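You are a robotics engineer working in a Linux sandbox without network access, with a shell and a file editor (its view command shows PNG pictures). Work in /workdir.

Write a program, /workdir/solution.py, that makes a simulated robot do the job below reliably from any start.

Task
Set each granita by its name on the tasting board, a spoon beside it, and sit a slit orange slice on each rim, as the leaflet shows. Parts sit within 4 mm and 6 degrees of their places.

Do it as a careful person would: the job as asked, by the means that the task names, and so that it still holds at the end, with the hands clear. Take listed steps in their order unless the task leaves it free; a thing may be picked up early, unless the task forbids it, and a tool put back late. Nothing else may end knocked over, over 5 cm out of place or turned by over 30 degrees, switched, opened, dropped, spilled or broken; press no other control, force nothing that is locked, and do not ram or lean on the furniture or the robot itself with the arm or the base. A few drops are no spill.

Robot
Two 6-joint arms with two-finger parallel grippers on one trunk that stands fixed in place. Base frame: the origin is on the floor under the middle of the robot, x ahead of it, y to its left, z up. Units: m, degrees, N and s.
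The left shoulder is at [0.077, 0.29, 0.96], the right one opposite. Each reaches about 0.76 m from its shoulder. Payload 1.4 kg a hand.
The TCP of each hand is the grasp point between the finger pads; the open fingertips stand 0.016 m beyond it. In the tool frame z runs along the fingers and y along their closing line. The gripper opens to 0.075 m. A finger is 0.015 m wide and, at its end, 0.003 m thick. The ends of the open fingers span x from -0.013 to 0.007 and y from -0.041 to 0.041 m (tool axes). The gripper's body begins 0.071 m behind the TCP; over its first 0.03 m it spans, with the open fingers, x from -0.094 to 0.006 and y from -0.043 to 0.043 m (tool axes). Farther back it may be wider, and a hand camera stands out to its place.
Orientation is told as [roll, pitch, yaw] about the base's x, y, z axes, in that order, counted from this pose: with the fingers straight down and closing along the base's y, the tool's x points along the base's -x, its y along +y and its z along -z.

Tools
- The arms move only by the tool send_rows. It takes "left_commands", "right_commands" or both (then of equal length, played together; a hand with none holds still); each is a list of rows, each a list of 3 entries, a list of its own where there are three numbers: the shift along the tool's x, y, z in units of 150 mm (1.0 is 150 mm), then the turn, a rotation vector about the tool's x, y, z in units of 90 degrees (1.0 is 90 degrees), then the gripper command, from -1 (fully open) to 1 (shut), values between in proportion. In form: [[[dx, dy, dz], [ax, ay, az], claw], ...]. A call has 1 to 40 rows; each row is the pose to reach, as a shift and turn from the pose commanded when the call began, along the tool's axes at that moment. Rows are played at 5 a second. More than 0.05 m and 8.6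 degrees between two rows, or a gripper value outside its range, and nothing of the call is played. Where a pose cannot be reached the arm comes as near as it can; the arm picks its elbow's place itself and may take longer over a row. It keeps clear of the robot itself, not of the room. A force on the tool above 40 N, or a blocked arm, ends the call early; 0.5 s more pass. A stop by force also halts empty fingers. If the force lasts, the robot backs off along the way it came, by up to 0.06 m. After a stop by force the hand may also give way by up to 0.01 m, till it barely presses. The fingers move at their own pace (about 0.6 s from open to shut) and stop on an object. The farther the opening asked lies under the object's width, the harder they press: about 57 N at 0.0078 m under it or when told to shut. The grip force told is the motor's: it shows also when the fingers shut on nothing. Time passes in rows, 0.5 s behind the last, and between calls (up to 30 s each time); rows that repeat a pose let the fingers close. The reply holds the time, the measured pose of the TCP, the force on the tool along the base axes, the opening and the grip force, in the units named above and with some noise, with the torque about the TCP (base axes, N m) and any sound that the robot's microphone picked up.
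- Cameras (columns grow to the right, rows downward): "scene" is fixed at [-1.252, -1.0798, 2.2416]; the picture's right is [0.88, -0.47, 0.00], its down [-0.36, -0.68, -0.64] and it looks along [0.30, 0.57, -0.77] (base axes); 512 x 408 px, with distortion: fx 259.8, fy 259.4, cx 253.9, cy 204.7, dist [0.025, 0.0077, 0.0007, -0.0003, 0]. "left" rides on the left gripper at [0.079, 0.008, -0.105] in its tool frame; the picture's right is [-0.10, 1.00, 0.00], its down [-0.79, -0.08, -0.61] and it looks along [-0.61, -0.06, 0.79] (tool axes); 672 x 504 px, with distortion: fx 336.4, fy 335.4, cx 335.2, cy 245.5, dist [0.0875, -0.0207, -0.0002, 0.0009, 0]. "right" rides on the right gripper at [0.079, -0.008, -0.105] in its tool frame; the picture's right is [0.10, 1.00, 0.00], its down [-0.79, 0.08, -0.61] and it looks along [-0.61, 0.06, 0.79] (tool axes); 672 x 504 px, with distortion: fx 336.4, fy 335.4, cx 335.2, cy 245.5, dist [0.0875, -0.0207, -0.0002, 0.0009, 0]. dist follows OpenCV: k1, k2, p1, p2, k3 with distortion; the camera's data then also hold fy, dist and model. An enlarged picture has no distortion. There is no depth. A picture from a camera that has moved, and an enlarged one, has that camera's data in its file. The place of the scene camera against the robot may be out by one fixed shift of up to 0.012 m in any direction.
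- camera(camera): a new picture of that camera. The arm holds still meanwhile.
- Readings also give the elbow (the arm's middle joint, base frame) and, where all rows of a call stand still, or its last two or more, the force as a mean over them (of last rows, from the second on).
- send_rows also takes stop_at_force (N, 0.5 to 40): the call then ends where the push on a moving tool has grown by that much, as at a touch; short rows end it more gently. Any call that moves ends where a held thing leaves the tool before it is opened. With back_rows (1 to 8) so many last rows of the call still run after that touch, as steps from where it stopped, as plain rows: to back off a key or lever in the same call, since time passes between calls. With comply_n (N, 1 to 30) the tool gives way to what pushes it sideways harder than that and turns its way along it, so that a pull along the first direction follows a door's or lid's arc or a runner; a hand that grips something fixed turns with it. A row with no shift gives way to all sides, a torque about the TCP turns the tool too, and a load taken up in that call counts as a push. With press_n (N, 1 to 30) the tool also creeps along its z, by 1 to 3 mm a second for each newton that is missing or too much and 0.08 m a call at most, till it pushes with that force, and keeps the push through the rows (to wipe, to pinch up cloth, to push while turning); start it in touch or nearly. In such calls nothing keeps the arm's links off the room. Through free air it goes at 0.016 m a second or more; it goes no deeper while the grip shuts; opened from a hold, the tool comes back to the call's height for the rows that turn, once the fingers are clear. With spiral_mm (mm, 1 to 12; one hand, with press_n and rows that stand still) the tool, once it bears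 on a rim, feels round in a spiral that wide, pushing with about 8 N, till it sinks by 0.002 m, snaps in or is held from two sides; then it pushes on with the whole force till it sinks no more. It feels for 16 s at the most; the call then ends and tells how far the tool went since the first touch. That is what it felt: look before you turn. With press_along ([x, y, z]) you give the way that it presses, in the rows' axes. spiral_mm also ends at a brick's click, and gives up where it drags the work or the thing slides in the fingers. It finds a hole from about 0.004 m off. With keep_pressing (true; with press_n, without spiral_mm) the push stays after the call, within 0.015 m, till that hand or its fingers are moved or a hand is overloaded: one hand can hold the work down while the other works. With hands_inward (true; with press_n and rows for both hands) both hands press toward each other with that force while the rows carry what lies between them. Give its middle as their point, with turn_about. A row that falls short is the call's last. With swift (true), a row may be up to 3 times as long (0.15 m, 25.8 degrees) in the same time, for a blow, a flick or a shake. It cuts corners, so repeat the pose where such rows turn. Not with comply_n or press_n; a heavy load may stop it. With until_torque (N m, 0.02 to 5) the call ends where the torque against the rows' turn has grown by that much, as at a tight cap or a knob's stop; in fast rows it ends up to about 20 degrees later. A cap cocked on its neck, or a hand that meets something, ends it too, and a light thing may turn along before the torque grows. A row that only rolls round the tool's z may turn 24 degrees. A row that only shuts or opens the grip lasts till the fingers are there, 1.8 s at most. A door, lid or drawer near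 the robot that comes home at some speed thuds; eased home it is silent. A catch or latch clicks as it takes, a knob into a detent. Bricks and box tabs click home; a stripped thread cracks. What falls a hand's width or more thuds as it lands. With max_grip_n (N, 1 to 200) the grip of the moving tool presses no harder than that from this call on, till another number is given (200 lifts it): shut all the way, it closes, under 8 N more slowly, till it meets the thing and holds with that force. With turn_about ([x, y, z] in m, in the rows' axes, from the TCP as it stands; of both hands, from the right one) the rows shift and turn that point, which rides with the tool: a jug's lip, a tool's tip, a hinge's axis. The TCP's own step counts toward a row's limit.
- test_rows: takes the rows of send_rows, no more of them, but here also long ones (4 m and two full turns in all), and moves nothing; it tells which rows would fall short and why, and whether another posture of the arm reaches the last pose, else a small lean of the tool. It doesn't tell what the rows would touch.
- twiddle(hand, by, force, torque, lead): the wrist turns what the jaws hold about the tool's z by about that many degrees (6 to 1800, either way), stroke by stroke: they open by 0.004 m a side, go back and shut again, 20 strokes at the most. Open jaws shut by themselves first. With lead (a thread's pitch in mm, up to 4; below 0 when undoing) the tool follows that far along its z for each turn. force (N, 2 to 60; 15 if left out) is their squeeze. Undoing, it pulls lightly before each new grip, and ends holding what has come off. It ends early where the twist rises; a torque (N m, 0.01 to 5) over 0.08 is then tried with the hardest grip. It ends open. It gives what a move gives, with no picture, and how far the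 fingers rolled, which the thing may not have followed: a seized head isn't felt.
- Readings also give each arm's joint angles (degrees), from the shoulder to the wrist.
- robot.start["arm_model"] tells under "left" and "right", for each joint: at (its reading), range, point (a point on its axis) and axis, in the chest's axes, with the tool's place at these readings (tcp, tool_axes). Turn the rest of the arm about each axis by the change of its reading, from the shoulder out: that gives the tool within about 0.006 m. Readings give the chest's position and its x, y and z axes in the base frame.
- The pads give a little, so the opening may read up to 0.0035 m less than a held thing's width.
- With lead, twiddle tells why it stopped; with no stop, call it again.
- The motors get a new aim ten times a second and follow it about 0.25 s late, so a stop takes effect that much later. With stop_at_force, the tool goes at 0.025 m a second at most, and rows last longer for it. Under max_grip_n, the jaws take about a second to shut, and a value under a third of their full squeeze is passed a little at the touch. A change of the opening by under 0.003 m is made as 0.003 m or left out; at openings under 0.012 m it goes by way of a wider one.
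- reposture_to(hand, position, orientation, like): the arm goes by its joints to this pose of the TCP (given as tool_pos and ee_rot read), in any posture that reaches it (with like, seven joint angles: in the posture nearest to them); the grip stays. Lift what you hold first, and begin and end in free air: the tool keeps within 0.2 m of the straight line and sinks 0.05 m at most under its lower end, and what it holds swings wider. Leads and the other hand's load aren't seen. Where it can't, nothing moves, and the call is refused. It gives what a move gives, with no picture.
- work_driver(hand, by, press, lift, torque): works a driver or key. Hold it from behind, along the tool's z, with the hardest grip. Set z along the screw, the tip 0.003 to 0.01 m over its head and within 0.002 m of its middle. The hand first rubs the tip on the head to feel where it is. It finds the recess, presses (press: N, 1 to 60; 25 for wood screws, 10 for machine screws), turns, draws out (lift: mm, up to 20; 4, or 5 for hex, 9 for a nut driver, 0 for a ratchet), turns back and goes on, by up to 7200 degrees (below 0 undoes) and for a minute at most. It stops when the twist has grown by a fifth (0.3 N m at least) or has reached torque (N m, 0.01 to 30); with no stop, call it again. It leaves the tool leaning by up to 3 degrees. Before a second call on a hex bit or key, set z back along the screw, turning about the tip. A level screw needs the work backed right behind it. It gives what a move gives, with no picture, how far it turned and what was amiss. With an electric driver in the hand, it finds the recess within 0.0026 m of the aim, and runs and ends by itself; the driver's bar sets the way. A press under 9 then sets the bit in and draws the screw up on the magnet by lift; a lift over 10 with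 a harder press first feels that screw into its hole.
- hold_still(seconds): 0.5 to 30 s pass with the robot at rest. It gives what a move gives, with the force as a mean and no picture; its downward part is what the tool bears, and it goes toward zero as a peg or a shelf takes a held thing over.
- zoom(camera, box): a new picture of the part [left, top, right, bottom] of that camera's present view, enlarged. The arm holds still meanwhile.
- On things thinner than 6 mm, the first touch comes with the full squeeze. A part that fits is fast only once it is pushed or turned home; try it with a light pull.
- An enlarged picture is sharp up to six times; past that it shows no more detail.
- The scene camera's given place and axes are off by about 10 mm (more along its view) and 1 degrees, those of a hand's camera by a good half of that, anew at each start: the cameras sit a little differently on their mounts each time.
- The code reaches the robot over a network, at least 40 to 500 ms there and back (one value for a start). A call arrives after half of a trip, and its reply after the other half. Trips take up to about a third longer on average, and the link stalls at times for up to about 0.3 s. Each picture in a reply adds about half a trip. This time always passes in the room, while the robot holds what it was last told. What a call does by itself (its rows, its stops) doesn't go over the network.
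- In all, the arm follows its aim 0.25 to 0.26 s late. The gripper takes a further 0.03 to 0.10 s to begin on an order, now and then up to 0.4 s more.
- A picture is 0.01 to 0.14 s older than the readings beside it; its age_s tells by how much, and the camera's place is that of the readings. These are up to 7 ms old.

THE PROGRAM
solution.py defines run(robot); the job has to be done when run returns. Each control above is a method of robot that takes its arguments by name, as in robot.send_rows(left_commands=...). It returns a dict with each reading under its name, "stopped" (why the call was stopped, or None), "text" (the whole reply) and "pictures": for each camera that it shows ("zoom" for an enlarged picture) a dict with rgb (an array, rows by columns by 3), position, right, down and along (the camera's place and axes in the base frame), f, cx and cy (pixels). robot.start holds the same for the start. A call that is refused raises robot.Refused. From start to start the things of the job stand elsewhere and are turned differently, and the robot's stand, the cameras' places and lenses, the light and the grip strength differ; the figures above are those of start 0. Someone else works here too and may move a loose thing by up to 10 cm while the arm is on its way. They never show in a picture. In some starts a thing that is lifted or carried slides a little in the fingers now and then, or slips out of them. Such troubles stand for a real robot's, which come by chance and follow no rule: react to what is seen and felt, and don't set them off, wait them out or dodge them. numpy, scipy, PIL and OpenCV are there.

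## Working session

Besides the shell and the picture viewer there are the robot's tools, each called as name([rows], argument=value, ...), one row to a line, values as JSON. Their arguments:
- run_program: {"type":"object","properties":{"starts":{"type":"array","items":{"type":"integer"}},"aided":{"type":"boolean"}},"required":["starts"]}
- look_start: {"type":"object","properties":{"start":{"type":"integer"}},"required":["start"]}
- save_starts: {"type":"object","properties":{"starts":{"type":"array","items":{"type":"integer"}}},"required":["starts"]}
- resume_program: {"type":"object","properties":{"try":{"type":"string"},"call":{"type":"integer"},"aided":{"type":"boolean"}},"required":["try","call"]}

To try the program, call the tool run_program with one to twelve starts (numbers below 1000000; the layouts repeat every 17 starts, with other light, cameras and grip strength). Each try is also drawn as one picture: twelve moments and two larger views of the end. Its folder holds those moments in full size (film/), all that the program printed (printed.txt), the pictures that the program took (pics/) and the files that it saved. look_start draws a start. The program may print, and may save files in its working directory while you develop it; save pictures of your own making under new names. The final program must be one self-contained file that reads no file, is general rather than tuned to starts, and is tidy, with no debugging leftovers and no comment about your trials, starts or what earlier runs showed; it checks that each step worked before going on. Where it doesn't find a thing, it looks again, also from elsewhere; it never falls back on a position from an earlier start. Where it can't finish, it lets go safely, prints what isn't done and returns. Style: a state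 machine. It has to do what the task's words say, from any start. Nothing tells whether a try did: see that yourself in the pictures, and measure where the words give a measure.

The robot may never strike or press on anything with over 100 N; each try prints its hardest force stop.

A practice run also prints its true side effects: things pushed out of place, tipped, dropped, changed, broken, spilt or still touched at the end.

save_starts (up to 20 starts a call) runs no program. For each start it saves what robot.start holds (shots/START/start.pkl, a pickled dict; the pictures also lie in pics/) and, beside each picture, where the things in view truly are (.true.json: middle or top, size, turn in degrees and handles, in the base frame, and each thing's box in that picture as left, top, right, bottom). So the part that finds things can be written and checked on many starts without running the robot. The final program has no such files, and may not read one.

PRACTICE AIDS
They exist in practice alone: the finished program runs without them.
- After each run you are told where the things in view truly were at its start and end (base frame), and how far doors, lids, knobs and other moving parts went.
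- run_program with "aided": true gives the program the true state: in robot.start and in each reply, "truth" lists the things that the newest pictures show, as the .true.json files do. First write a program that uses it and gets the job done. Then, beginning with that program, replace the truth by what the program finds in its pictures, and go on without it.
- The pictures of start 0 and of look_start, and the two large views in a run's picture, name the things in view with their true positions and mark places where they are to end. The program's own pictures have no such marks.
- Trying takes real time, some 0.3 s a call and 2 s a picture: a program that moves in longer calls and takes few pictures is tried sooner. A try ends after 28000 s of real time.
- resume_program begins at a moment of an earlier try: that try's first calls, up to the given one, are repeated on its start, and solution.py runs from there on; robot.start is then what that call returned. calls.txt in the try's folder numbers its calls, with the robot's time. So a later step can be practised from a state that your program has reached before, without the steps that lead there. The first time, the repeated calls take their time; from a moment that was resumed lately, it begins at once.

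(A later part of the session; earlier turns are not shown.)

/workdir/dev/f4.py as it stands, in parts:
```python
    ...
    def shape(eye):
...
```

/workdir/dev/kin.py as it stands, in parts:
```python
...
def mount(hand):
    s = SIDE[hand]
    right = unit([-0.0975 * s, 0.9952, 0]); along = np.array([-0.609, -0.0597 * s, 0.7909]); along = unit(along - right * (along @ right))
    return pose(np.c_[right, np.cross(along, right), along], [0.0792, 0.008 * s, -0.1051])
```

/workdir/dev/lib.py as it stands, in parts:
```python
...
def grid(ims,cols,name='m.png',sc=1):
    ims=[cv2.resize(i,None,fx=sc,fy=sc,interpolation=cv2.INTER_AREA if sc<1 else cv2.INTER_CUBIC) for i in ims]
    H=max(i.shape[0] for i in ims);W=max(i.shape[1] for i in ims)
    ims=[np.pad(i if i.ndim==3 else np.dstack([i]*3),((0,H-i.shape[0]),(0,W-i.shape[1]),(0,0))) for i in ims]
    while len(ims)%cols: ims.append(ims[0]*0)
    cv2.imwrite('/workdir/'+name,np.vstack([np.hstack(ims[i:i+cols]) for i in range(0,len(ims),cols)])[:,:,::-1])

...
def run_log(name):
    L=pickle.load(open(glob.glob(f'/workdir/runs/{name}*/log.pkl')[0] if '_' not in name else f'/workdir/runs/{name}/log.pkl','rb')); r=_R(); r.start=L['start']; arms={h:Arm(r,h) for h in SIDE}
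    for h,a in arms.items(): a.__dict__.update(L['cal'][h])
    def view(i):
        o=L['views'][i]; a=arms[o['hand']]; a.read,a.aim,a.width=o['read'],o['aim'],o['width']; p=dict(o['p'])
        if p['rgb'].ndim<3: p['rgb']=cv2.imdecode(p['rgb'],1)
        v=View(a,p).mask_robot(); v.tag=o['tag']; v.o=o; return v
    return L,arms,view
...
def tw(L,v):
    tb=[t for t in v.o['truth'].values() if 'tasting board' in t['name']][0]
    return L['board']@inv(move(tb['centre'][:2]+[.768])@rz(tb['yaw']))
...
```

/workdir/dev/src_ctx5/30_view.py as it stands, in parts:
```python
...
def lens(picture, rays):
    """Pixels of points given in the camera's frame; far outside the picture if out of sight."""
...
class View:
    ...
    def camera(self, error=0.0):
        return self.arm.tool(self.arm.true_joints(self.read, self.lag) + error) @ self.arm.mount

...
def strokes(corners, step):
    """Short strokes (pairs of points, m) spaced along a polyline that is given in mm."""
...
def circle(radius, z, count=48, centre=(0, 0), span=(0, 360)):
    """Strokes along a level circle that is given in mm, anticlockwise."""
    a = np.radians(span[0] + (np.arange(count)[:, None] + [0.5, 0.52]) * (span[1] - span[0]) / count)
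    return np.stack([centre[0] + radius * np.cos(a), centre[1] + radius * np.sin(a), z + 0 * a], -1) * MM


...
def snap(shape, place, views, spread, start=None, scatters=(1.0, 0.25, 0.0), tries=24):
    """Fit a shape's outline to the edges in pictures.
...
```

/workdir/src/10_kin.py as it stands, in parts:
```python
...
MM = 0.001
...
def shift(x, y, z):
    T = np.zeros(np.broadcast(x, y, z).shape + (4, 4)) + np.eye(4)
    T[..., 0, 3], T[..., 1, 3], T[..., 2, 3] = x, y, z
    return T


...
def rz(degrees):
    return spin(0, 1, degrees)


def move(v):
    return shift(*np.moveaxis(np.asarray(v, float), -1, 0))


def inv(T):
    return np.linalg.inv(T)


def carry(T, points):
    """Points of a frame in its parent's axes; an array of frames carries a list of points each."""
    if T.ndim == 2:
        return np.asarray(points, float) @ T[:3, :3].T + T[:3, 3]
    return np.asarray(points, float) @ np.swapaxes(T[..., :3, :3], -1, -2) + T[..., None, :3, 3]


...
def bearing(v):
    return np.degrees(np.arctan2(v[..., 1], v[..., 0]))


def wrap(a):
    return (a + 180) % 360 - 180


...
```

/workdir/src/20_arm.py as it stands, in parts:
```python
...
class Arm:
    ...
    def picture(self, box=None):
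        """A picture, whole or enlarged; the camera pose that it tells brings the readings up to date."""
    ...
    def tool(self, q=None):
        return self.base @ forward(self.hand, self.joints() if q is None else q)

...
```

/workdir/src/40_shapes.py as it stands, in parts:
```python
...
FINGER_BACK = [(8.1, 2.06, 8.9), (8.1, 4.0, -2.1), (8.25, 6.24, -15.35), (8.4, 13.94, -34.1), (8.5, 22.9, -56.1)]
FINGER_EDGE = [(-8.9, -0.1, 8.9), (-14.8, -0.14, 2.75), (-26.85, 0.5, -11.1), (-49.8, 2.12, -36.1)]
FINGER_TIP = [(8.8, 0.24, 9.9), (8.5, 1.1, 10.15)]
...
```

```bash
cd /workdir && python3 - <<'E'
exec(open('/workdir/dev/lib.py').read())
np.set_printoptions(precision=1)
for run in ('016_start34','016_start35','016_start37','016_start44'):
    L,arms,view=run_log(run); print(run)
    for f in L['fits']:
        if f['kind']=='glass' and f['who'] in('grasp','look_in_hand','<listcomp>'):
            v=view(f['views'][0])
            if 'glass' not in v.tag: continue
            T=v.camera()@inv(v.arm.mount); W=tw(L,v)
            t=min([t for t in v.o['truth'].values() if 'granita' in t['name']],key=lambda t:np.linalg.norm(carry(W,t['centre'])-carry(f['pose'],[0,0,.053])))
            H=move(T[:3,3])@rz(bearing(T[:3,2]))
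            print('  ',f['views'][0],v.tag[:4],t['name'][:4],'t%.0f w%.1f'%(np.degrees(np.arccos(-T[2,2])),v.width/MM),'m%.2f'%f['match'],carry(inv(H)@f['pose'],[0,0,.053])/MM,np.degrees((inv(H)@f['pose'])[:2,2]),'true',carry(inv(H)@W,t['centre'])/MM,t['tilt'],'yaw%.0f'%wrap(t['yaw']-bearing(T[:3,2])))
E
```

```text
016_start34
   95 pick pass t60 w12.9 m0.54 [  1.2  38.5 -57.1] [ 0.1 -0. ] true [  3.4  38.4 -58.2] 0 yaw-102
   96 lift pass t60 w3.7 m0.58 [  4.9  35.8 -33.1] [-1.2 -0.7] true [  8.5  35.5 -34.2] 0 yaw-110
   97 put  pass t59 w4.1 m0.48 [  2.3  34.6 -33.4] [0.1 0.1] true [  1.9  34.9 -35.7] 2 yaw-109
   102 pick mint t50 w13.7 m0.73 [  3.1 -39.4 -57.9] [-0.1  0.1] true [  4.  -37.7 -60.7] 0 yaw-153
   103 lift mint t50 w3.0 m0.66 [  8.3 -35.9 -35.5] [-1.1  0.6] true [ 10.4 -34.9 -38.5] 1 yaw-145
   104 put  mint t49 w3.0 m0.54 [  7.5 -35.4 -36.5] [ 0.3 -0.1] true [  6.8 -36.  -37.5] 1 yaw-145
   109 pick coff t75 w14.1 m0.49 [ -6.8 -38.3 -59.5] [-0.4 -0.5] true [ -9.5 -36.9 -60.8] 0 yaw122
   110 lift coff t76 w5.9 m0.46 [ -0.4 -33.3 -31.4] [-3.5 -1.5] true [ -2.3 -31.7 -33.6] 3 yaw129
   111 put  coff t72 w5.9 m0.57 [ -2.  -33.8 -33. ] [-0.5 -0.2] true [  0.  -34.7 -33.3] 1 yaw129
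   116 pick rasp t50 w12.9 m0.77 [  2.9  38.7 -55.5] [ 0.2 -0.3] true [ -1.4  35.5 -57.2] 0 yaw83
   117 lift rasp t50 w3.7 m0.62 [  5.8  35.  -32.6] [0.  0.7] true [  1.4  32.6 -34.9] 1 yaw77
   118 put  rasp t50 w3.3 m0.50 [  8.2  35.2 -34. ] [2.4 0.4] true [  4.2  35.5 -34.1] 0 yaw77
016_start35
   69 pick pass t35 w13.2 m0.62 [  5.9 -39.  -56.6] [-0.1  0. ] true [  4.1 -41.9 -57.5] 0 yaw-62
   70 lift pass t35 w3.2 m0.46 [  5.3 -35.1 -31.2] [-0.6 -1.3] true [  6.3 -37.4 -32.8] 1 yaw-59
   71 put  pass t34 w3.2 m0.59 [  7.2 -34.9 -31.8] [0.8 0.4] true [  8.  -35.4 -33.6] 1 yaw-57
   72 put  pass t35 w3.2 m0.63 [  7.  -34.6 -31.9] [-0.3  0.1] true [  7.5 -35.1 -34.5] 0 yaw-58
   77 pick pass t36 w14.4 m0.62 [  4.8 -39.  -54.6] [-0.2 -0.5] true [  4.7 -40.  -56.2] 0 yaw-60
   78 lift pass t35 w3.4 m0.68 [  6.3 -34.3 -31.9] [-0.1 -1.5] true [  6.6 -35.3 -33.6] 1 yaw-59
   79 put  pass t35 w3.4 m0.63 [  6.7 -34.7 -30.3] [-0.2  0.4] true [  7.7 -36.6 -32.2] 0 yaw-57
   84 pick rasp t75 w14.2 m0.39 [ -5.8  40.6 -56.5] [ 0.2 -0.3] true [ -5.4  39.4 -58.6] 0 yaw113
   85 lift rasp t75 w3.1 m0.34 [ -3.4  36.6 -34.8] [-2.4  1.3] true [  9.1  33.  -35.9] 7 yaw96
   86 put  rasp t69 w3.1 m0.56 [  4.9  35.6 -36.3] [-0.6  0.5] true [  4.3  34.5 -35.9] 1 yaw96
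   108 pick mint t35 w14.5 m0.73 [  6.3  37.6 -54.2] [0.1 0. ] true [  3.3  36.6 -54.4] 0 yaw-122
   109 lift mint t35 w3.0 m0.68 [  8.5  35.8 -33.4] [-0.2  0.9] true [  5.7  33.8 -32.7] 1 yaw-125
   110 put  mint t35 w3.0 m0.60 [  8.   35.7 -32.5] [-0.3  0.2] true [  9.3  35.5 -32.8] 1 yaw-127
   115 pick coff t65 w13.6 m0.55 [ -2.2  39.5 -57. ] [ 0.  -0.4] true [ -0.3  39.1 -59.6] 0 yaw134
   116 lift coff t65 w3.4 m0.51 [  5.3  35.5 -34.8] [-1.8 -0.1] true [  7.2  33.7 -36.4] 1 yaw127
   117 put  coff t64 w3.4 m0.50 [  5.3  35.1 -34.2] [-2.7 -0.1] true [  2.2  34.4 -36.4] 1 yaw127
016_start37
   98 pick pass t75 w14.4 m0.48 [ -5.6 -37.9 -56. ] [0.1 0.2] true [ -5.1 -39.3 -58.1] 0 yaw-80
   125 pick pass t75 w14.0 m0.58 [ -6.8 -37.9 -55.1] [0.1 0.3] true [ -6.2 -39.  -57.3] 0 yaw-81
   144 pick pass t75 w13.9 m0.46 [ -7.  -40.3 -55.7] [-0.1  0.1] true [ -6.6 -40.5 -56.8] 0 yaw-81
   145 lift pass t76 w3.6 m0.41 [  1.6 -35.  -34.3] [ 0.3 -0.2] true [  5.5 -34.8 -37. ] 3 yaw-67
   146 put  pass t76 w3.6 m0.51 [  1.8 -34.6 -37.1] [-2.7 -2.1] true [  4.2 -33.  -37. ] 3 yaw-66
   151 pick mint t51 w14.6 m0.70 [  1.7  39.5 -57.8] [-0.4  0.1] true [  0.9  37.7 -58.9] 0 yaw-106
   152 lift mint t51 w3.4 m0.58 [  5.   34.6 -33.4] [-0.3  1. ] true [  5.7  33.8 -36. ] 1 yaw-114
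   153 put  mint t51 w3.4 m0.49 [  6.5  35.3 -34.3] [1.6 0.6] true [  5.6  35.6 -34.2] 1 yaw-115
   158 pick mint t51 w13.9 m0.63 [  0.4 -38.5 -56.3] [-0.2 -0.2] true [ -1.4 -37.2 -57.9] 0 yaw-125
   159 lift mint t50 w3.8 m0.49 [  3.8 -35.3 -31.8] [2.3 0.4] true [  3.8 -35.6 -34. ] 2 yaw-119
   160 put  mint t52 w3.8 m0.50 [  6.7 -35.6 -33.4] [ 0.1 -0.5] true [  4.3 -36.7 -34.5] 0 yaw-119
   165 pick coff t60 w14.4 m0.55 [ -0.9 -37.9 -58.8] [-0.3 -0.1] true [ -2.2 -37.5 -61.4] 0 yaw1
   166 lift coff t60 w3.4 m0.58 [  4.5 -35.6 -32.8] [-1.9  0.5] true [  3.9 -34.2 -37.1] 0 yaw11
   167 put  coff t58 w3.4 m0.52 [  3.6 -35.3 -33.6] [ 0.4 -0.2] true [  2.8 -36.1 -35. ] 2 yaw11
   188 pick rasp t65 w14.0 m0.46 [ -2.3  39.1 -55.3] [-0.  -0.5] true [ -0.1  37.6 -56.3] 0 yaw-95
   189 lift rasp t65 w4.3 m0.56 [  2.7  35.2 -31.9] [-1.8 -0.4] true [  4.2  33.3 -33.8] 0 yaw-98
   190 put  rasp t63 w4.3 m0.48 [  1.6  34.9 -31.8] [0.7 0.1] true [  2.2  35.3 -33.1] 2 yaw-98
016_start44
   177 pick pass t56 w14.0 m0.59 [  2.3  36.7 -57.5] [-0.7  0.3] true [ -1.5  38.  -60.8] 0 yaw71
   178 lift pass t57 w3.5 m0.59 [  5.6  35.5 -32.9] [-3.1 -0.1] true [  3.8  33.1 -37.7] 2 yaw62
   179 put  pass t54 w3.5 m0.53 [  5.3  35.5 -33.7] [-0.9  0.2] true [  0.5  32.5 -40.4] 1 yaw63
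   180 lift pass t54 w3.5 m0.53 [  5.2  35.5 -33.6] [-0.9  0.2] true [  0.6  32.5 -40.3] 1 yaw63
   181 put  pass t53 w3.5 m0.56 [  4.7  35.6 -33.3] [-0.1 -0. ] true [  0.6  34.8 -39.6] 2 yaw63
   182 lift pass t53 w3.5 m0.55 [  4.6  35.6 -33.4] [-0.4 -0.1] true [  0.5  34.8 -39.8] 2 yaw63
   183 put  pass t54 w3.5 m0.51 [  3.9  35.5 -32.6] [-0.6 -0.4] true [ -0.8  34.4 -37.8] 2 yaw63
   184 lift pass t53 w3.5 m0.50 [  4.3  35.7 -32.9] [ 0.1 -0.4] true [ -6.8  32.2 -39.2] 2 yaw63
   185 put  pass t54 w3.5 m0.60 [  4.1  35.2 -33.5] [-0.1  0.4] true [  1.3  35.4 -37.2] 1 yaw63
   190 pick pass t55 w14.0 m0.57 [  1.9  36.9 -57.2] [-0.6  0.5] true [ -2.1  37.6 -60.3] 0 yaw62
   191 lift pass t55 w3.5 m0.63 [  6.5  35.9 -32.9] [-2.1 -0.5] true [  4.9  34.4 -37.2] 1 yaw54
   192 put  pass t53 w2.3 m0.52 [  6.4  35.9 -39. ] [1.  1.3] true [  2.4  33.2 -43.6] 2 yaw52
   193 lift pass t53 w2.3 m0.56 [  6.1  36.1 -38.4] [0.7 0.6] true [ -0.4  34.1 -43.3] 2 yaw52
   194 put  pass t53 w2.3 m0.58 [  6.6  36.4 -38.2] [0.8 0.3] true [  3.6  34.6 -42.5] 2 yaw51
   195 lift pass t53 w2.3 m0.58 [  6.7  36.5 -38.3] [0.8 0.2] true [  2.7  34.7 -42.5] 2 yaw51
   196 put  pass t54 w2.3 m0.57 [  6.8  36.4 -38.2] [0.3 0.4] true [  3.3  35.6 -42.9] 2 yaw51
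   197 lift pass t54 w2.3 m0.61 [  6.7  36.4 -38.3] [0.  0.2] true [  3.3  35.6 -42.9] 2 yaw51
   198 put  pass t54 w2.3 m0.67 [  6.6  36.1 -38.5] [0.4 0.7] true [  3.1  36.6 -43.3] 2 yaw51
   203 pick pass t55 w14.0 m0.54 [  2.3  37.2 -56.6] [-0.4  0.5] true [ -1.5  38.3 -59.9] 0 yaw52
   204 lift pass t56 w3.5 m0.58 [  5.   35.6 -32.7] [-1.3 -0.2] true [  3.   33.2 -37.2] 0 yaw43
   223 pick coff t76 w13.3 m0.49 [ -6.6  41.  -59.4] [-0.2 -0.3] true [ -5.1  38.5 -60.2] 0 yaw3
   224 lift coff t75 w3.5 m0.46 [  1.1  34.9 -35.6] [-1.9 -1. ] true [  6.4  34.2 -35.3] 2 yaw-11
   225 put  coff t74 w3.5 m0.47 [ -2.   32.2 -35.7] [-4.1 -2.1] true [  2.7  33.  -35.9] 2 yaw-10
   230 pick rasp t60 w14.4 m0.61 [  0.8 -38.1 -57.6] [ 0.2 -0.4] true [  2.2 -40.2 -59.1] 0 yaw-102
   231 lift rasp t59 w3.5 m0.56 [  4.7 -34.4 -33.8] [-2.3 -0.5] true [  7.3 -37.6 -35.9] 1 yaw-93
   232 put  rasp t57 w3.1 m0.48 [  4.5 -35.  -34.2] [ 0.2 -0.7] true [  4.5 -35.8 -34.3] 2 yaw-93
   237 pick coff t60 w14.0 m0.59 [  0.8  32.8 -60.8] [0.  4.9] true [ -4.2  32.5 -65.6] 5 yaw-68
```

```bash
cd /workdir && sed -n 1,56p dev/fing.py | cut -c1-220 | head -40; python3 - <<'E'
exec(open('/workdir/dev/lib.py').read())
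for run in ('016_start34','016_start37'):
    L,arms,view=run_log(run)
    for h,a in arms.items():
        print(run,h,a.mount[:3,3]/MM,a.told_mounts[0][:3,3]/MM)
        out=[]
        for i,o in enumerate(L['views']):
            if o['hand']!=h or 'dist' not in o['p']: continue
            v=view(i); v.free[4:-4,4:-4]=1; t=np.sqrt(v.rgb.mean(axis=2)+5); v.slope=np.dstack([cv2.Sobel(t,-1,1,0),cv2.Sobel(t,-1,0,1)])/8
            r=[]
            for s in (1,-1):
                one=(np.vstack([strokes(FINGER_BACK,2),strokes(FINGER_TIP,.3)])+[0,v.width/2,0])*[1,s,1]
                f=snap(lambda e:[('hand',one)],lambda x,vv:inv(a.mount)@shift(0,x[0]*MM,x[1]*MM),[v],[1,1])
                r+=[s*f.x[0],f.match]
            if min(r[1],r[3])>.7: out.append((v.width/MM,r[0]+r[2]))
        out=np.array(out)
        for lo,hi in((0,6),(10,25),(60,80)):
            m=(out[:,0]>lo)&(out[:,0]<hi)
            if m.any(): print('   w',out[m,0].mean().round(1),m.sum(),'extra gap',np.median(out[m,1]).round(2))
E
```

```text
exec(open('dev/lib.py').read())
from scipy.optimize import least_squares
import os
class R: pass
if not os.path.exists('dev/fing.pkl'):
  D=[]
  for st in STARTS:
    out,truth,log,start=data(st); r=R(); r.start=start
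    for h in SIDE:
        def grad(p):
            g=cv2.GaussianBlur(np.sqrt(p.mean(2).astype(np.float32)+5),(0,0),.7)
            return np.dstack([cv2.Sobel(g,-1,1,0),cv2.Sobel(g,-1,0,1)])/8
        O=[o for o in out if o['hand']==h and o['tag'] in('survey','whole','cal')]
        pic={k:v for k,v in O[0]['p'].items() if k!='rgb'}
        V=[(np.median([o['width'] for o in O]),np.median([grad(o['p']['rgb']) for o in O],0))]+[(o['width'],grad(o['p']['rgb'])) for o in out if o['hand']==h and o['tag']=='finger'][1:]
        D.append(dict(st=st,h=h,pic=pic,V=V,mount=Arm(r,h).mount))
  pickle.dump(D,open('dev/fing.pkl','wb'))
D=pickle.load(open('dev/fing.pkl','rb'))
BLUR={'g':np.array([[.6],[.3]])}
class V:
    def __init__(s,pic,g): s.picture=pic;s.g=g
    def shows(s,r):
        uv=lens(s.picture,r); return (uv>4).all(1)&(uv<[667,499]).all(1)
    def across(s,kind,uv,n,reach):
        return np.abs(np.sum(sample(s.g,uv[:,None]+np.arange(-reach,reach+1)[None,:,None]*n[:,None])*n[:,None],2))/.15
outer=np.array([[3,1.5,15],[3,3.5,4],[3,6.2,-9],[3,14,-28],[3,23,-52]]); far=np.array([[0,0,15],[-5,0,9],[-15,0,-5],[-35,0,-30]]); tip=np.array([[2,.3,16],[2,1.1,16]]); rack=np.array([[5,-20,-52],[5,10,-52]])
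P=np.vstack([outer,far,tip,rack]).astype(float); segs=[(0,1,6),(1,2,6),(2,3,8),(3,4,8),(5,6,4),(6,7,6),(7,8,6),(9,10,2)]
def lines(P,w,h):
    L=[]
    for s in (1,-1):
        for a,b,n in segs+[(11,12,10)]*bool(s==SIDE[h] and w>.07):
            if a in(5,6,7) and w<.02: continue
            t=((np.arange(n)[:,None]+[.5,.52])/n)[...,None]; L.append(((P[a]*(1-t)+P[b]*t)*MM+[0,w/2,0])*[1,s,1])
    return np.vstack(L)
X=np.zeros((len(D),6))
for it in range(5):
    obs=[]
    for i,d in enumerate(D):
        w,g=d['V'][0]
        if it<3:
016_start34 left [  81.76    4.87 -113.51] [  79.63    7.09 -105.06]
   w 3.3 1 extra gap 2.07
   w 15.3 19 extra gap 1.5
   w 75.1 12 extra gap -0.21
016_start34 right [  81.07  -10.72 -104.08] [  78.96   -7.37 -104.97]
   w 4.2 9 extra gap 1.85
   w 16.0 28 extra gap 1.55
   w 75.1 12 extra gap -0.11
016_start37 left [  79.69    4.55 -100.99] [  80.04    7.94 -105.04]
   w 4.2 2 extra gap 1.82
   w 20.8 34 extra gap 1.32
   w 75.1 11 extra gap -0.15
016_start37 right [  77.06   -1.88 -104.05] [  78.73   -7.49 -105.21]
   w 3.8 7 extra gap 1.75
   w 16.3 41 extra gap 1.37
   w 75.1 12 extra gap -0.18
```

```bash
cd /workdir && python3 - <<'E'
exec(open('/workdir/dev/lib.py').read())
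L,arms,view=run_log('016_start37')
ims=[]
def crop(i,side=0,half=22):
    v=view(i); a=v.arm; E=inv(a.mount)
    c=carry(E,np.array([0,side*v.width/2,0.002])); uv=lens(v.picture,c); s=v.picture['f']*MM/c[2]; k=300/(half*s)
    M=np.array([[k,0,300-k*uv[0]],[0,k,240-k*uv[1]]]); im=cv2.warpAffine(v.picture['rgb'],M,(600,480),flags=cv2.INTER_CUBIC)
    im=(255*(im/255)**.6).astype(np.uint8)
    for sg in(1,-1):
        for part,col in((FINGER_BACK,(0,255,0)),(FINGER_EDGE,(255,0,0)),(FINGER_TIP,(255,255,0))):
            P=(strokes(part,1.5)[:,0]+[0,v.width/2,0])*[1,sg,1]
            for p in lens(v.picture,carry(E,P)): cv2.circle(im,tuple((M@np.r_[p,1]).round().astype(int).tolist()),1,col,-1)
    im=np.ascontiguousarray(im[::-1,::-1]); cv2.putText(im,'%d w%.1f'%(i,v.width/MM),(5,470),0,.8,(0,255,255),2); ims.append(im)
crop(98);crop(145)
w=[i for i,o in enumerate(L['views']) if o['hand']=='right' and o['width']>.07]
crop(w[5],1);crop(w[5],-1)
grid(ims,2)
E
```

```text
(no output)
```

View /workdir/m.png

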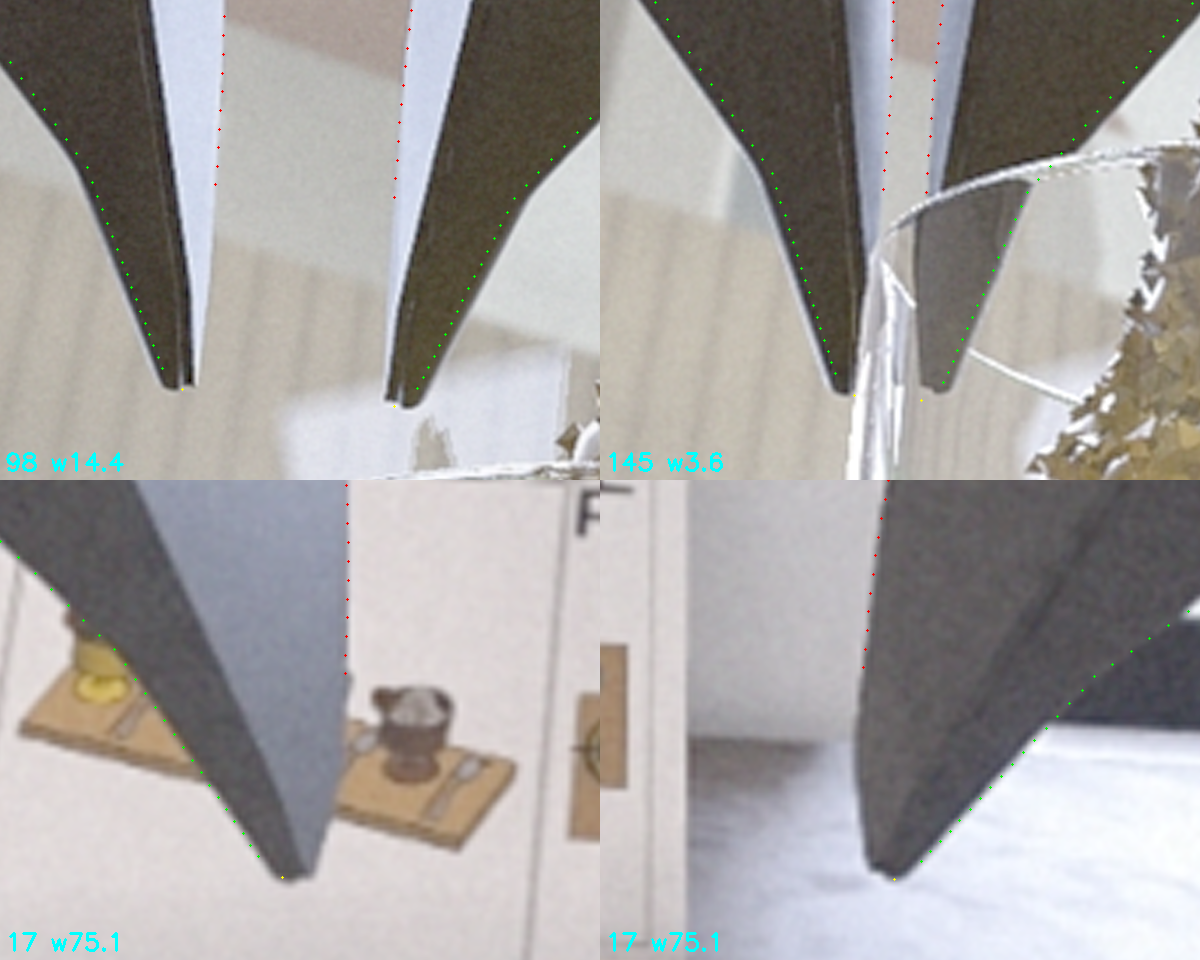

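```bash
cd /workdir && cat > dev/fing2.py <<'E'
exec(open('/workdir/dev/lib.py').read())
xs,zs=np.meshgrid(np.arange(-30,16,.1),np.arange(-20,24,.1))
ys,zs2=np.meshgrid(np.arange(-4,16,.1),np.arange(-20,24,.1))
acc=[];back={}
def g(im):
    t=np.sqrt(im.mean(2)+5); m=np.hypot(*np.gradient(t)); return m/(m+np.percentile(m,90))
for run in ('016_start34','016_start35','016_start37','016_start44'):
    L,arms,view=run_log(run)
    for i,o in enumerate(L['views']):
        wide=o['width']>.07
        if not wide and not(.01<o['width']<.023 and i%2): continue
        v=view(i); E=inv(v.arm.mount); rgb=v.picture['rgb'].astype(np.float32)
        def warp(P):
            uv=lens(v.picture,carry(E,P)).astype(np.float32)
            return cv2.remap(rgb,uv,None,cv2.INTER_CUBIC) if (uv>0).all() and (uv<np.array(rgb.shape[1::-1])-1).all() else None
        for s in(1,-1):
            if wide: acc.append(g(warp(np.dstack([xs*MM,0*xs+s*(v.width/2-.3*MM),zs*MM]))))
            for x in (8.5,6.5,4.5):
                w=warp(np.dstack([0*ys+x*MM,s*(v.width/2+ys*MM),zs2*MM]))
                if w is not None: back.setdefault((x,wide),[]).append(g(w))
def n(a): a=np.mean(a,0); return np.uint8(255*np.clip((a-a.min())/np.ptp(a),0,1)**1.5)
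def gridl(im,x0):
    im=np.ascontiguousarray(im)
    for x in range(-30,20,5): im[::4,max(0,min(im.shape[1]-1,int((x-x0)*10)))]=(0,128,255) if x else (255,255,0)
    for z in range(-20,24,5): im[int((z+20)*10),::4]=(0,128,255) if z else (255,255,0)
    return im
im=np.hstack([gridl(np.dstack([n(acc)]*3),-30)]+[gridl(np.dstack([n(back[x,True]),n(back[x,False]),0*n(back[x,True])]),-4) for x in(8.5,6.5,4.5)])
grid([im],1,sc=1.4)
E
python3 dev/fing2.py
```

```text
/workdir/dev/fing2.py:6: RuntimeWarning: invalid value encountered in sqrt
  t=np.sqrt(im.mean(2)+5); m=np.hypot(*np.gradient(t)); return m/(m+np.percentile(m,90))
/workdir/dev/fing2.py:21: RuntimeWarning: invalid value encountered in cast
  def n(a): a=np.mean(a,0); return np.uint8(255*np.clip((a-a.min())/np.ptp(a),0,1)**1.5)
```

View /workdir/m.png

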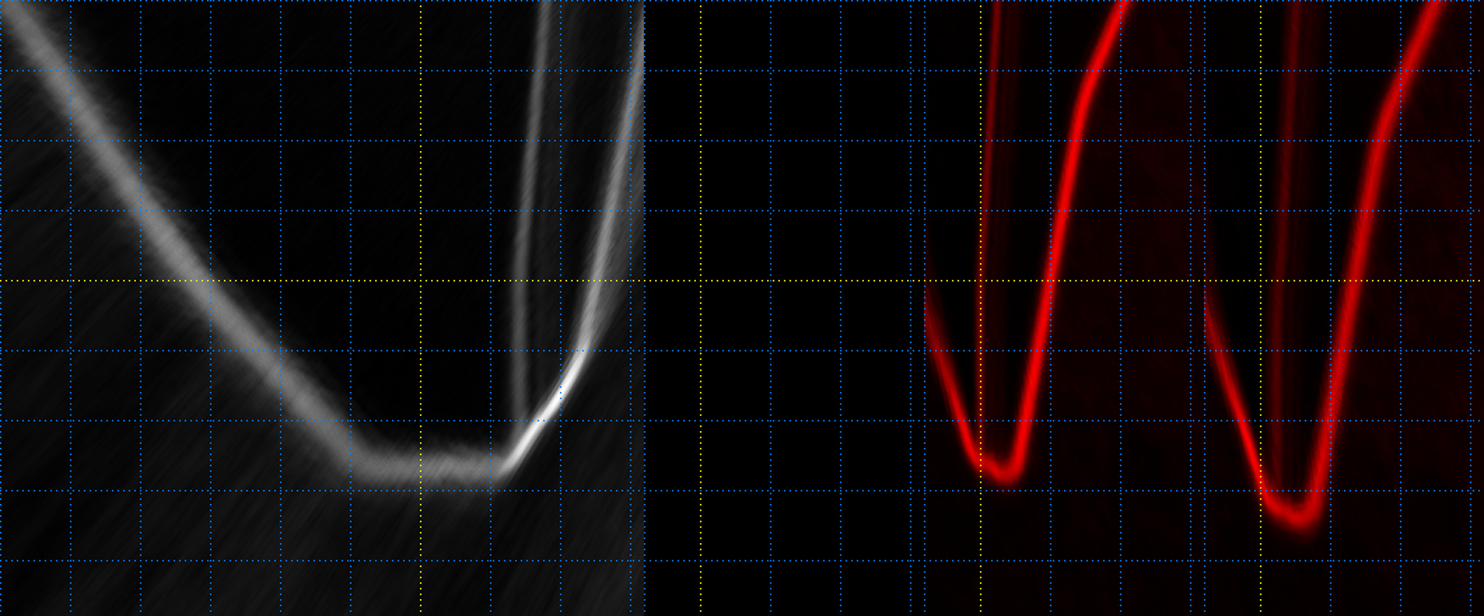

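```bash
cd /workdir && sed -i 's/np.sqrt(im.mean(2)+5)/np.sqrt(np.abs(im.mean(2))+5)/; s/(8.5,6.5,4.5)/(7.5,6.5,5.5)/g; s/sc=1.4/sc=1.2/' dev/fing2.py && python3 dev/fing2.py
```

```text
(no output)
```

View /workdir/m.png

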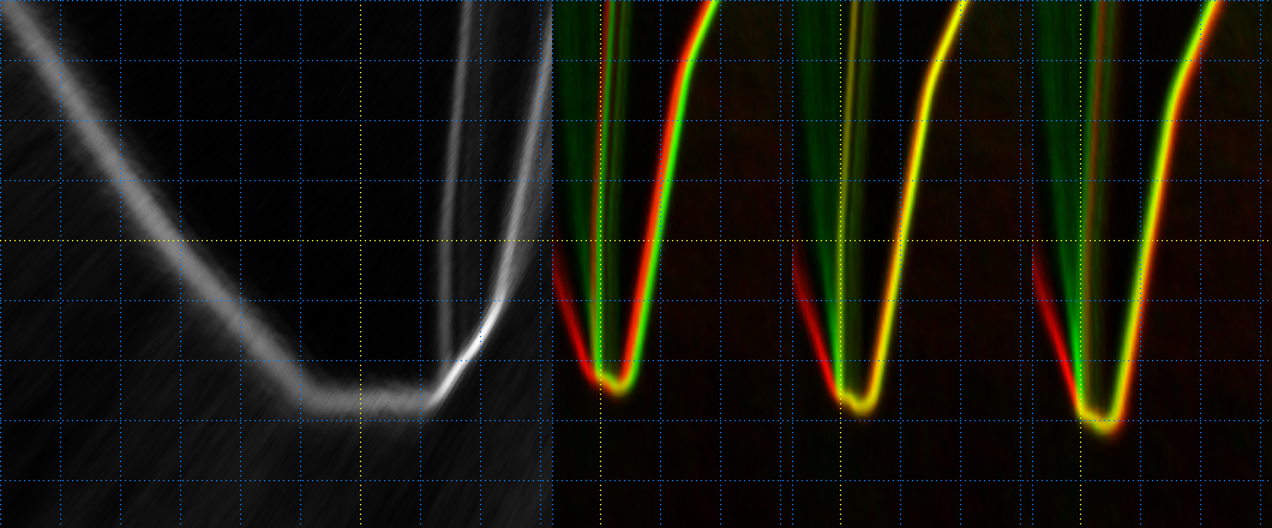

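```bash
cd /workdir && grep -h "!!!" runs/016_start*/log.txt | cut -c1-260 | sort | uniq -c; grep -n "blocked" -B8 runs/016_start44/log.txt | cut -c1-150 | tail -22; python3 - <<'E'
exec(open('/workdir/dev/lib.py').read())
np.set_printoptions(precision=1)
L,arms,view=run_log('016_start44')
for m in L['moves']:
    if m['weight']>1 and m['call']>925 and (m['n']>4): 
        a=arms[m['hand']]; print(m['call'],m['tag'],m['n'],m['goal'],m['aim']-m['read'],a.tool(m['after'])[:3,3]/MM)
E
sed -n '944,947p' runs/016_start44/calls.txt | cut -c1-200
```

```text
      2 !!! Setback('a glass is not where it was expected')
      1 !!! Setback('a slice is not where it was expected')
      1 !!! Setback('a slice is not where it was seen')
      8 !!! Setback('the board is not where it was seen')
      2 !!! Setback('the fingers missed a glass')
      1 !!! Setback('the right arm was stopped: stopped in row 7 (right hand): the held thing left the tool; the commanded pose is now the measured one')
      1 !!! Setback('the right arm was stopped: stopped in row 9 (right hand): the arm was blocked; the commanded pose is now the measured one')
      1 !!! Setback('the right arm was stopped: stopped in row 9 (right hand): the held thing left the tool; the commanded pose is now the measured one')
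604-   inspect glass [235, 236] m0.62 s1.00 [ 1.2  2.6  2.4  0.1 -0.2 -0. ] [30.6 19.8 53.4] yaw56.1 tilt4.7 | true [33. 17. 51.] y43 t5
605-[1174] pick glass the coffee glass right
606-      ~ grasp [-0.6 -2.1 -5.2] > [-0.5 -0.3  2.2] [0.5 0.1 0.6] 2
607-   grasp glass [237] m0.59 s0.64 [ 1.3 -1.2  2.4 -0.2  0.2 -0. ] [30.8 21.5 55.8] yaw112.0 tilt4.9 | true [33. 17. 51.] y43 t5
608-      ~ grasp [-0.6  1.2 -2.4] > [-0.2  0.3  2.4] [-0.2 -0.1  0. ] 1
609-      ~ grasp [-0.8 -0.5 -3.2] > [0.2 0.4 1.4] [ 0.3 -0.1 -0. ] 7
610-   grip w2.3 f29.4
611-[1192] lift glass
612:!!! Setback('the right arm was stopped: stopped in row 9 (right hand): the arm was blocked; the commanded pose is now the measured one')
926 transfer glass 25 [-26.3  16.3 130.1 -19.7   3.9  -1.2] [-0.6 -2.2  0.7 -3.6  1.5  0.5] [ 467.1 -482.4  862. ]
930 put glass 7 [-26.4  18.7 138.5 -36.7   4.2  -1.3] [-0.4  0.9  0.5 -3.8  1.  -0.8] [ 462.3 -482.5  847.8]
959 lift glass 7 [-26.8  16.6 131.  -22.6   4.9  -1.4] [ 0.2 -2.2 -1.7 -0.3  0.8 -0.4] [ 470.4 -486.5  864. ]
961 transfer glass 25 [ 21.   66.4  39.7  21.9 -10.8 -13.1] [-0.3  0.7 -0.7 -3.4  1.2 -0.2] [705.9 -78.  877.1]
962 put glass 5 [ 21.   66.7  41.8  19.5 -10.8 -13.1] [-0.1 -3.1  0.5 -2.7  1.  -1.3] [705.8 -78.3 865.8]
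965 lift glass 7 [ 21.   66.   37.3  24.7 -10.7 -13.2] [-0.1 -1.4 -1.4 -0.5  0.6 -1. ] [704.1 -78.1 907.9]
970 transfer glass 5 [ 20.7  64.4  43.1  19.8 -10.  -13.7] [-0.5 -3.9  1.6 -4.   1.  -1.1] [701.4 -77.2 870.2]
982 transfer glass 24 [-26.9  15.2 130.8 -19.5   5.   -1.6] [-0.6 -2.5  0.7 -3.1  1.3  0.3] [ 467.4 -482.7  867.1]
988 put glass 8 [-27.2  17.5 139.6 -37.1   5.7  -1.9] [-0.4  0.8  0.7 -3.8  1.  -0.8] [ 460.4 -481.9  852.5]
1024 lift glass 7 [-26.7  16.5 131.6 -23.3   4.3  -1.4] [-0.  -2.4 -1.5 -0.3 -0.4 -0.3] [ 471.2 -487.6  863.8]
1088 lift glass 7 [  1.6  38.1 118.3 -51.3  -1.1  -4.2] [-0.6 -3.3 -1.4 -1.  -0.2  0.5] [611.4 314.3 858.4]
1091 transfer glass 22 [-29.5  70.1  47.3 -10.5  -5.6  -4.4] [-0.4  1.2 -3.3 -3.4  1.   0.5] [678.7 -71.9 869.1]
1099 put glass 5 [-28.6  70.4  52.4 -18.3  -7.2  -2.1] [ 0.3 -3.4 -0.6 -3.6 -0.3  0.9] [683.7 -65.8 860.1]
1142 lift glass 7 [ 7.6 53.9 71.2 -3.6 -1.3  3.3] [-0.4 -3.7 -1.9 -0.6  0.2  1.2] [698.2 378.2 857.5]
1146 transfer glass 15 [-16.4  64.1  46.9  12.4   2.2   5.8] [-0.6  1.2 -2.7 -0.   0.5  1.6] [710.5 108.8 871.1]
1153 put glass 7 [-16.4  59.3  64.5  -6.5   2.2   5.7] [ 0.3 -3.8  0.1 -3.5 -0.7  1.3] [706.1 111.3 859.6]
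944 1877.4 s send_rows
945 1877.7 s zoom
946 1881.6 s send_rows
947 1881.8 s zoom
```

```bash
cd /workdir && grep -h "grasp slice\|look_in_hand slice\|put glass \[" runs/016_start3[45]/log.txt | sed 's/  */ /g; s/\[ /[/g; s/ \]/]/g; s/\. / /g; s/\.\]/]/g' | cut -c1-135 | head -36
```

```text
 grasp slice [123] m0.59 s1.00 [-0.3 -1 1.7 -0.1 -0.3 0] [-177.8 -159.6 13.5] yaw73.0 tilt89.9 roll-0.4 | true [-177 -160 13] y164 t90
 look_in_hand slice [124] m0.84 s0.58 [-0.2 -0.4 0.8 -0.7 -1.2 0] [-176 -161.6 45.4] yaw71.7 tilt89.3 roll-0.5 | true [-174 -162 45] y-
 look_in_hand slice [125] m0.70 s0.54 [0.6 1.7 0.6 -0.6 -2.2 0.3] [-229.8 2.8 108.3] yaw19.7 tilt89.0 roll0.1 | true [-230 1 105] y162 
 put glass [125] m0.62 s0.79 [1 0 2.1 -0 -0.2 0] [-197.2 18 51.1] yaw0.0 tilt0.2 | true [-197 16 49] y-4 t0
 grasp slice [136] m0.57 s1.00 [0.3 0.3 0.6 0 0 -0] [-144.5 -168.7 13.4] yaw73.0 tilt89.7 roll0.8 | true [-143 -170 13] y-107 t90
 look_in_hand slice [137] m0.85 s0.52 [0.3 1.3 -1.2 0.5 1.6 0] [-147.1 -168.4 47.2] yaw74.6 tilt90.7 roll1.0 | true [-145 -171 45] y107
 look_in_hand slice [138] m0.75 s0.52 [-0.3 -0.6 0.3 -0.8 -0.7 -0] [123.8 -8.8 105.4] yaw44.4 tilt89.1 roll0.0 | true [124 -10 104] y-1
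 put glass [138] m0.55 s0.89 [-2.4 1.3 1 0.2 -0.1 0] [147.5 19.1 50] yaw0.0 tilt0.2 | true [149 19 49] y-135 t0
 grasp slice [146] m0.51 s1.00 [-0.1 -0.1 0.4 -0.1 -0.1 -0] [-109 -179.6 14] yaw73.2 tilt91.0 roll-0.9 | true [-108 -180 13] y-106 t90
 look_in_hand slice [147] m0.83 s0.58 [-0.1 -0.6 0.2 -1.5 -0.5 0] [-109.9 -181.3 43.4] yaw72.9 tilt89.8 roll-1.2 | true [-107 -181 44] 
 look_in_hand slice [148] m0.79 s0.54 [0.3 1.3 0.8 -0.4 -2.9 0.2] [-114.2 3.3 107.1] yaw19.1 tilt89.7 roll-0.1 | true [-114 3 106] y48 
 put glass [148] m0.66 s0.52 [0.4 -0.8 0.9 -0 0.1 0] [-81.4 17.3 49.9] yaw-0.0 tilt0.1 | true [-82 17 49] y130 t0
 grasp slice [153] m0.70 s1.00 [0.4 -0.2 -1.3 -0 -0.3 0] [-114.9 6.6 79.4] yaw25.4 tilt88.6 roll4.7 | true [-114 5 79] y18 t90
 look_in_hand slice [154] m0.84 s0.58 [-0.1 -0.1 0.9 -0.5 -1.3 0] [-113.4 5.5 113.1] yaw23.8 tilt88.6 roll4.6 | true [-114 4 112] y8 t8
 look_in_hand slice [155] m0.46 s0.56 [-0.1 0.4 1.4 -0.4 -0.3 0.1] [-115.5 2.5 105.2] yaw21.9 tilt89.7 roll-0.5 | true [-116 3 105] y-1
 put glass [155] m0.69 s0.55 [2.3 -0.5 1.2 -0.1 0.1 -0] [-79.6 17.5 50.2] yaw-0.0 tilt0.1 | true [-80 18 49] y131 t0
 grasp slice [160] m0.58 s1.00 [0.4 -0.5 -0.7 0 -0.2 0] [-114.6 4.8 79] yaw22.8 tilt89.5 roll5.8 | true [-114 3 79] y19 t90
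 look_in_hand slice [161] m0.79 s0.54 [0.1 0.1 -0.1 0 -1.4 0] [-114 4.3 110.5] yaw21.5 tilt89.5 roll5.5 | true [-114 3 110] y19 t90
 look_in_hand slice [162] m0.31 s0.54 [0.1 0.3 0 0 -0.2 0] [-115.5 5.3 108.2] yaw21.8 tilt90.0 roll-0.3 | true [-116 4 108] y-170 t90
 put glass [162] m0.65 s0.53 [1.8 -0.2 1.4 -0.1 0.1 -0] [-80.1 17.9 50.4] yaw-0.0 tilt0.1 | true [-81 18 49] y132 t0
 grasp slice [170] m0.56 s1.00 [-0.1 -0.5 0.1 -0.1 -0 -0] [-233.7 17.2 79.5] yaw11.4 tilt88.9 roll1.2 | true [-234 15 79] y4 t90
 look_in_hand slice [171] m0.82 s0.58 [0 -0.1 0.3 -0.3 -1.1 0] [-232.3 17.6 114.7] yaw9.8 tilt89.0 roll1.2 | true [-232 15 115] y-37 t8
 look_in_hand slice [172] m0.43 s0.56 [-0 -0.3 0.2 0.5 0.3 -0.1] [3.5 -0.2 107] yaw30.4 tilt90.7 roll0.1 | true [2 0 107] y163 t90
 put glass [172] m0.50 s0.51 [0.3 -1.6 2.8 -0.1 -0.2 0] [34.2 16.5 51.8] yaw0.0 tilt0.2 | true [33 18 49] y-35 t0
 grasp slice [183] m0.54 s1.00 [-0.3 -0.7 0.9 -0.1 -0.2 0] [-213 -149.4 13.6] yaw73.6 tilt90.8 roll-0.6 | true [-213 -151 13] y74 t90
 look_in_hand slice [184] m0.87 s0.56 [0.1 -0.1 -0.7 -0.4 -0.7 -0] [-213.7 -150.2 45.3] yaw72.9 tilt90.5 roll-0.8 | true [-213 -151 46]
 look_in_hand slice [185] m0.84 s0.54 [0.6 1.5 0.6 -0.5 -2.2 0.2] [-230.3 4.4 105.9] yaw19.8 tilt89.7 roll0.1 | true [-231 3 104] y98 t
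 put glass [185] m0.60 s0.81 [2.1 0.2 1.3 -0.1 -0.3 0] [-196.2 18.4 50.3] yaw0.0 tilt0.3 | true [-197 17 49] y-31 t0
 grasp slice [122] m0.70 s1.00 [0.2 0.4 0.7 -0.1 -0 0] [-169.3 -181.4 14.5] yaw-104.1 tilt90.2 roll-0.1 | true [-167.9 -180.2 13] y166 
 look_in_hand slice [123] m0.91 s0.46 [1 1.9 0.5 -0.3 1.5 0] [-169 -183.2 47] yaw-102.7 tilt90.2 roll0.1 | true [-167.9 -178.8 43] y8 t
 look_in_hand slice [124] m0.80 s0.27 [0 0 0.1 0 -0.1 -0] [-234.2 18 106.8] yaw179.9 tilt90.2 roll-0.2 | true [-230.2 19.6 103] y-29 t9
 put glass [124] m0.00 s0.00 [0 0 0 0 0 0] [-198 18 49] yaw-0.0 tilt0.0 | true [-197 18.3 49] y95 t0
 grasp slice [132] m0.80 s1.00 [0.6 0.4 0.6 -0 0.1 -0] [-134.4 -190.2 14] yaw-104.2 tilt90.0 roll-0.6 | true [-132.7 -187.9 13] y69 t90
 look_in_hand slice [133] m0.83 s0.48 [1.2 1.6 -1 0.6 1 -0] [-134.1 -192.1 49.1] yaw-103.2 tilt90.4 roll-0.5 | true [-133.4 -188.6 46] 
 look_in_hand slice [134] m0.83 s0.46 [0.6 0.4 -0.7 1.4 2.9 -0.3] [-120.2 17.6 105.6] yaw-177.2 tilt91.5 roll-0.2 | true [-115.7 19 102
 put glass [134] m0.73 s0.53 [-0.8 -0.6 1.8 0 0.1 0] [-82.7 17.4 50.8] yaw0.0 tilt0.1 | true [-81 17.7 49] y-177 t0
```

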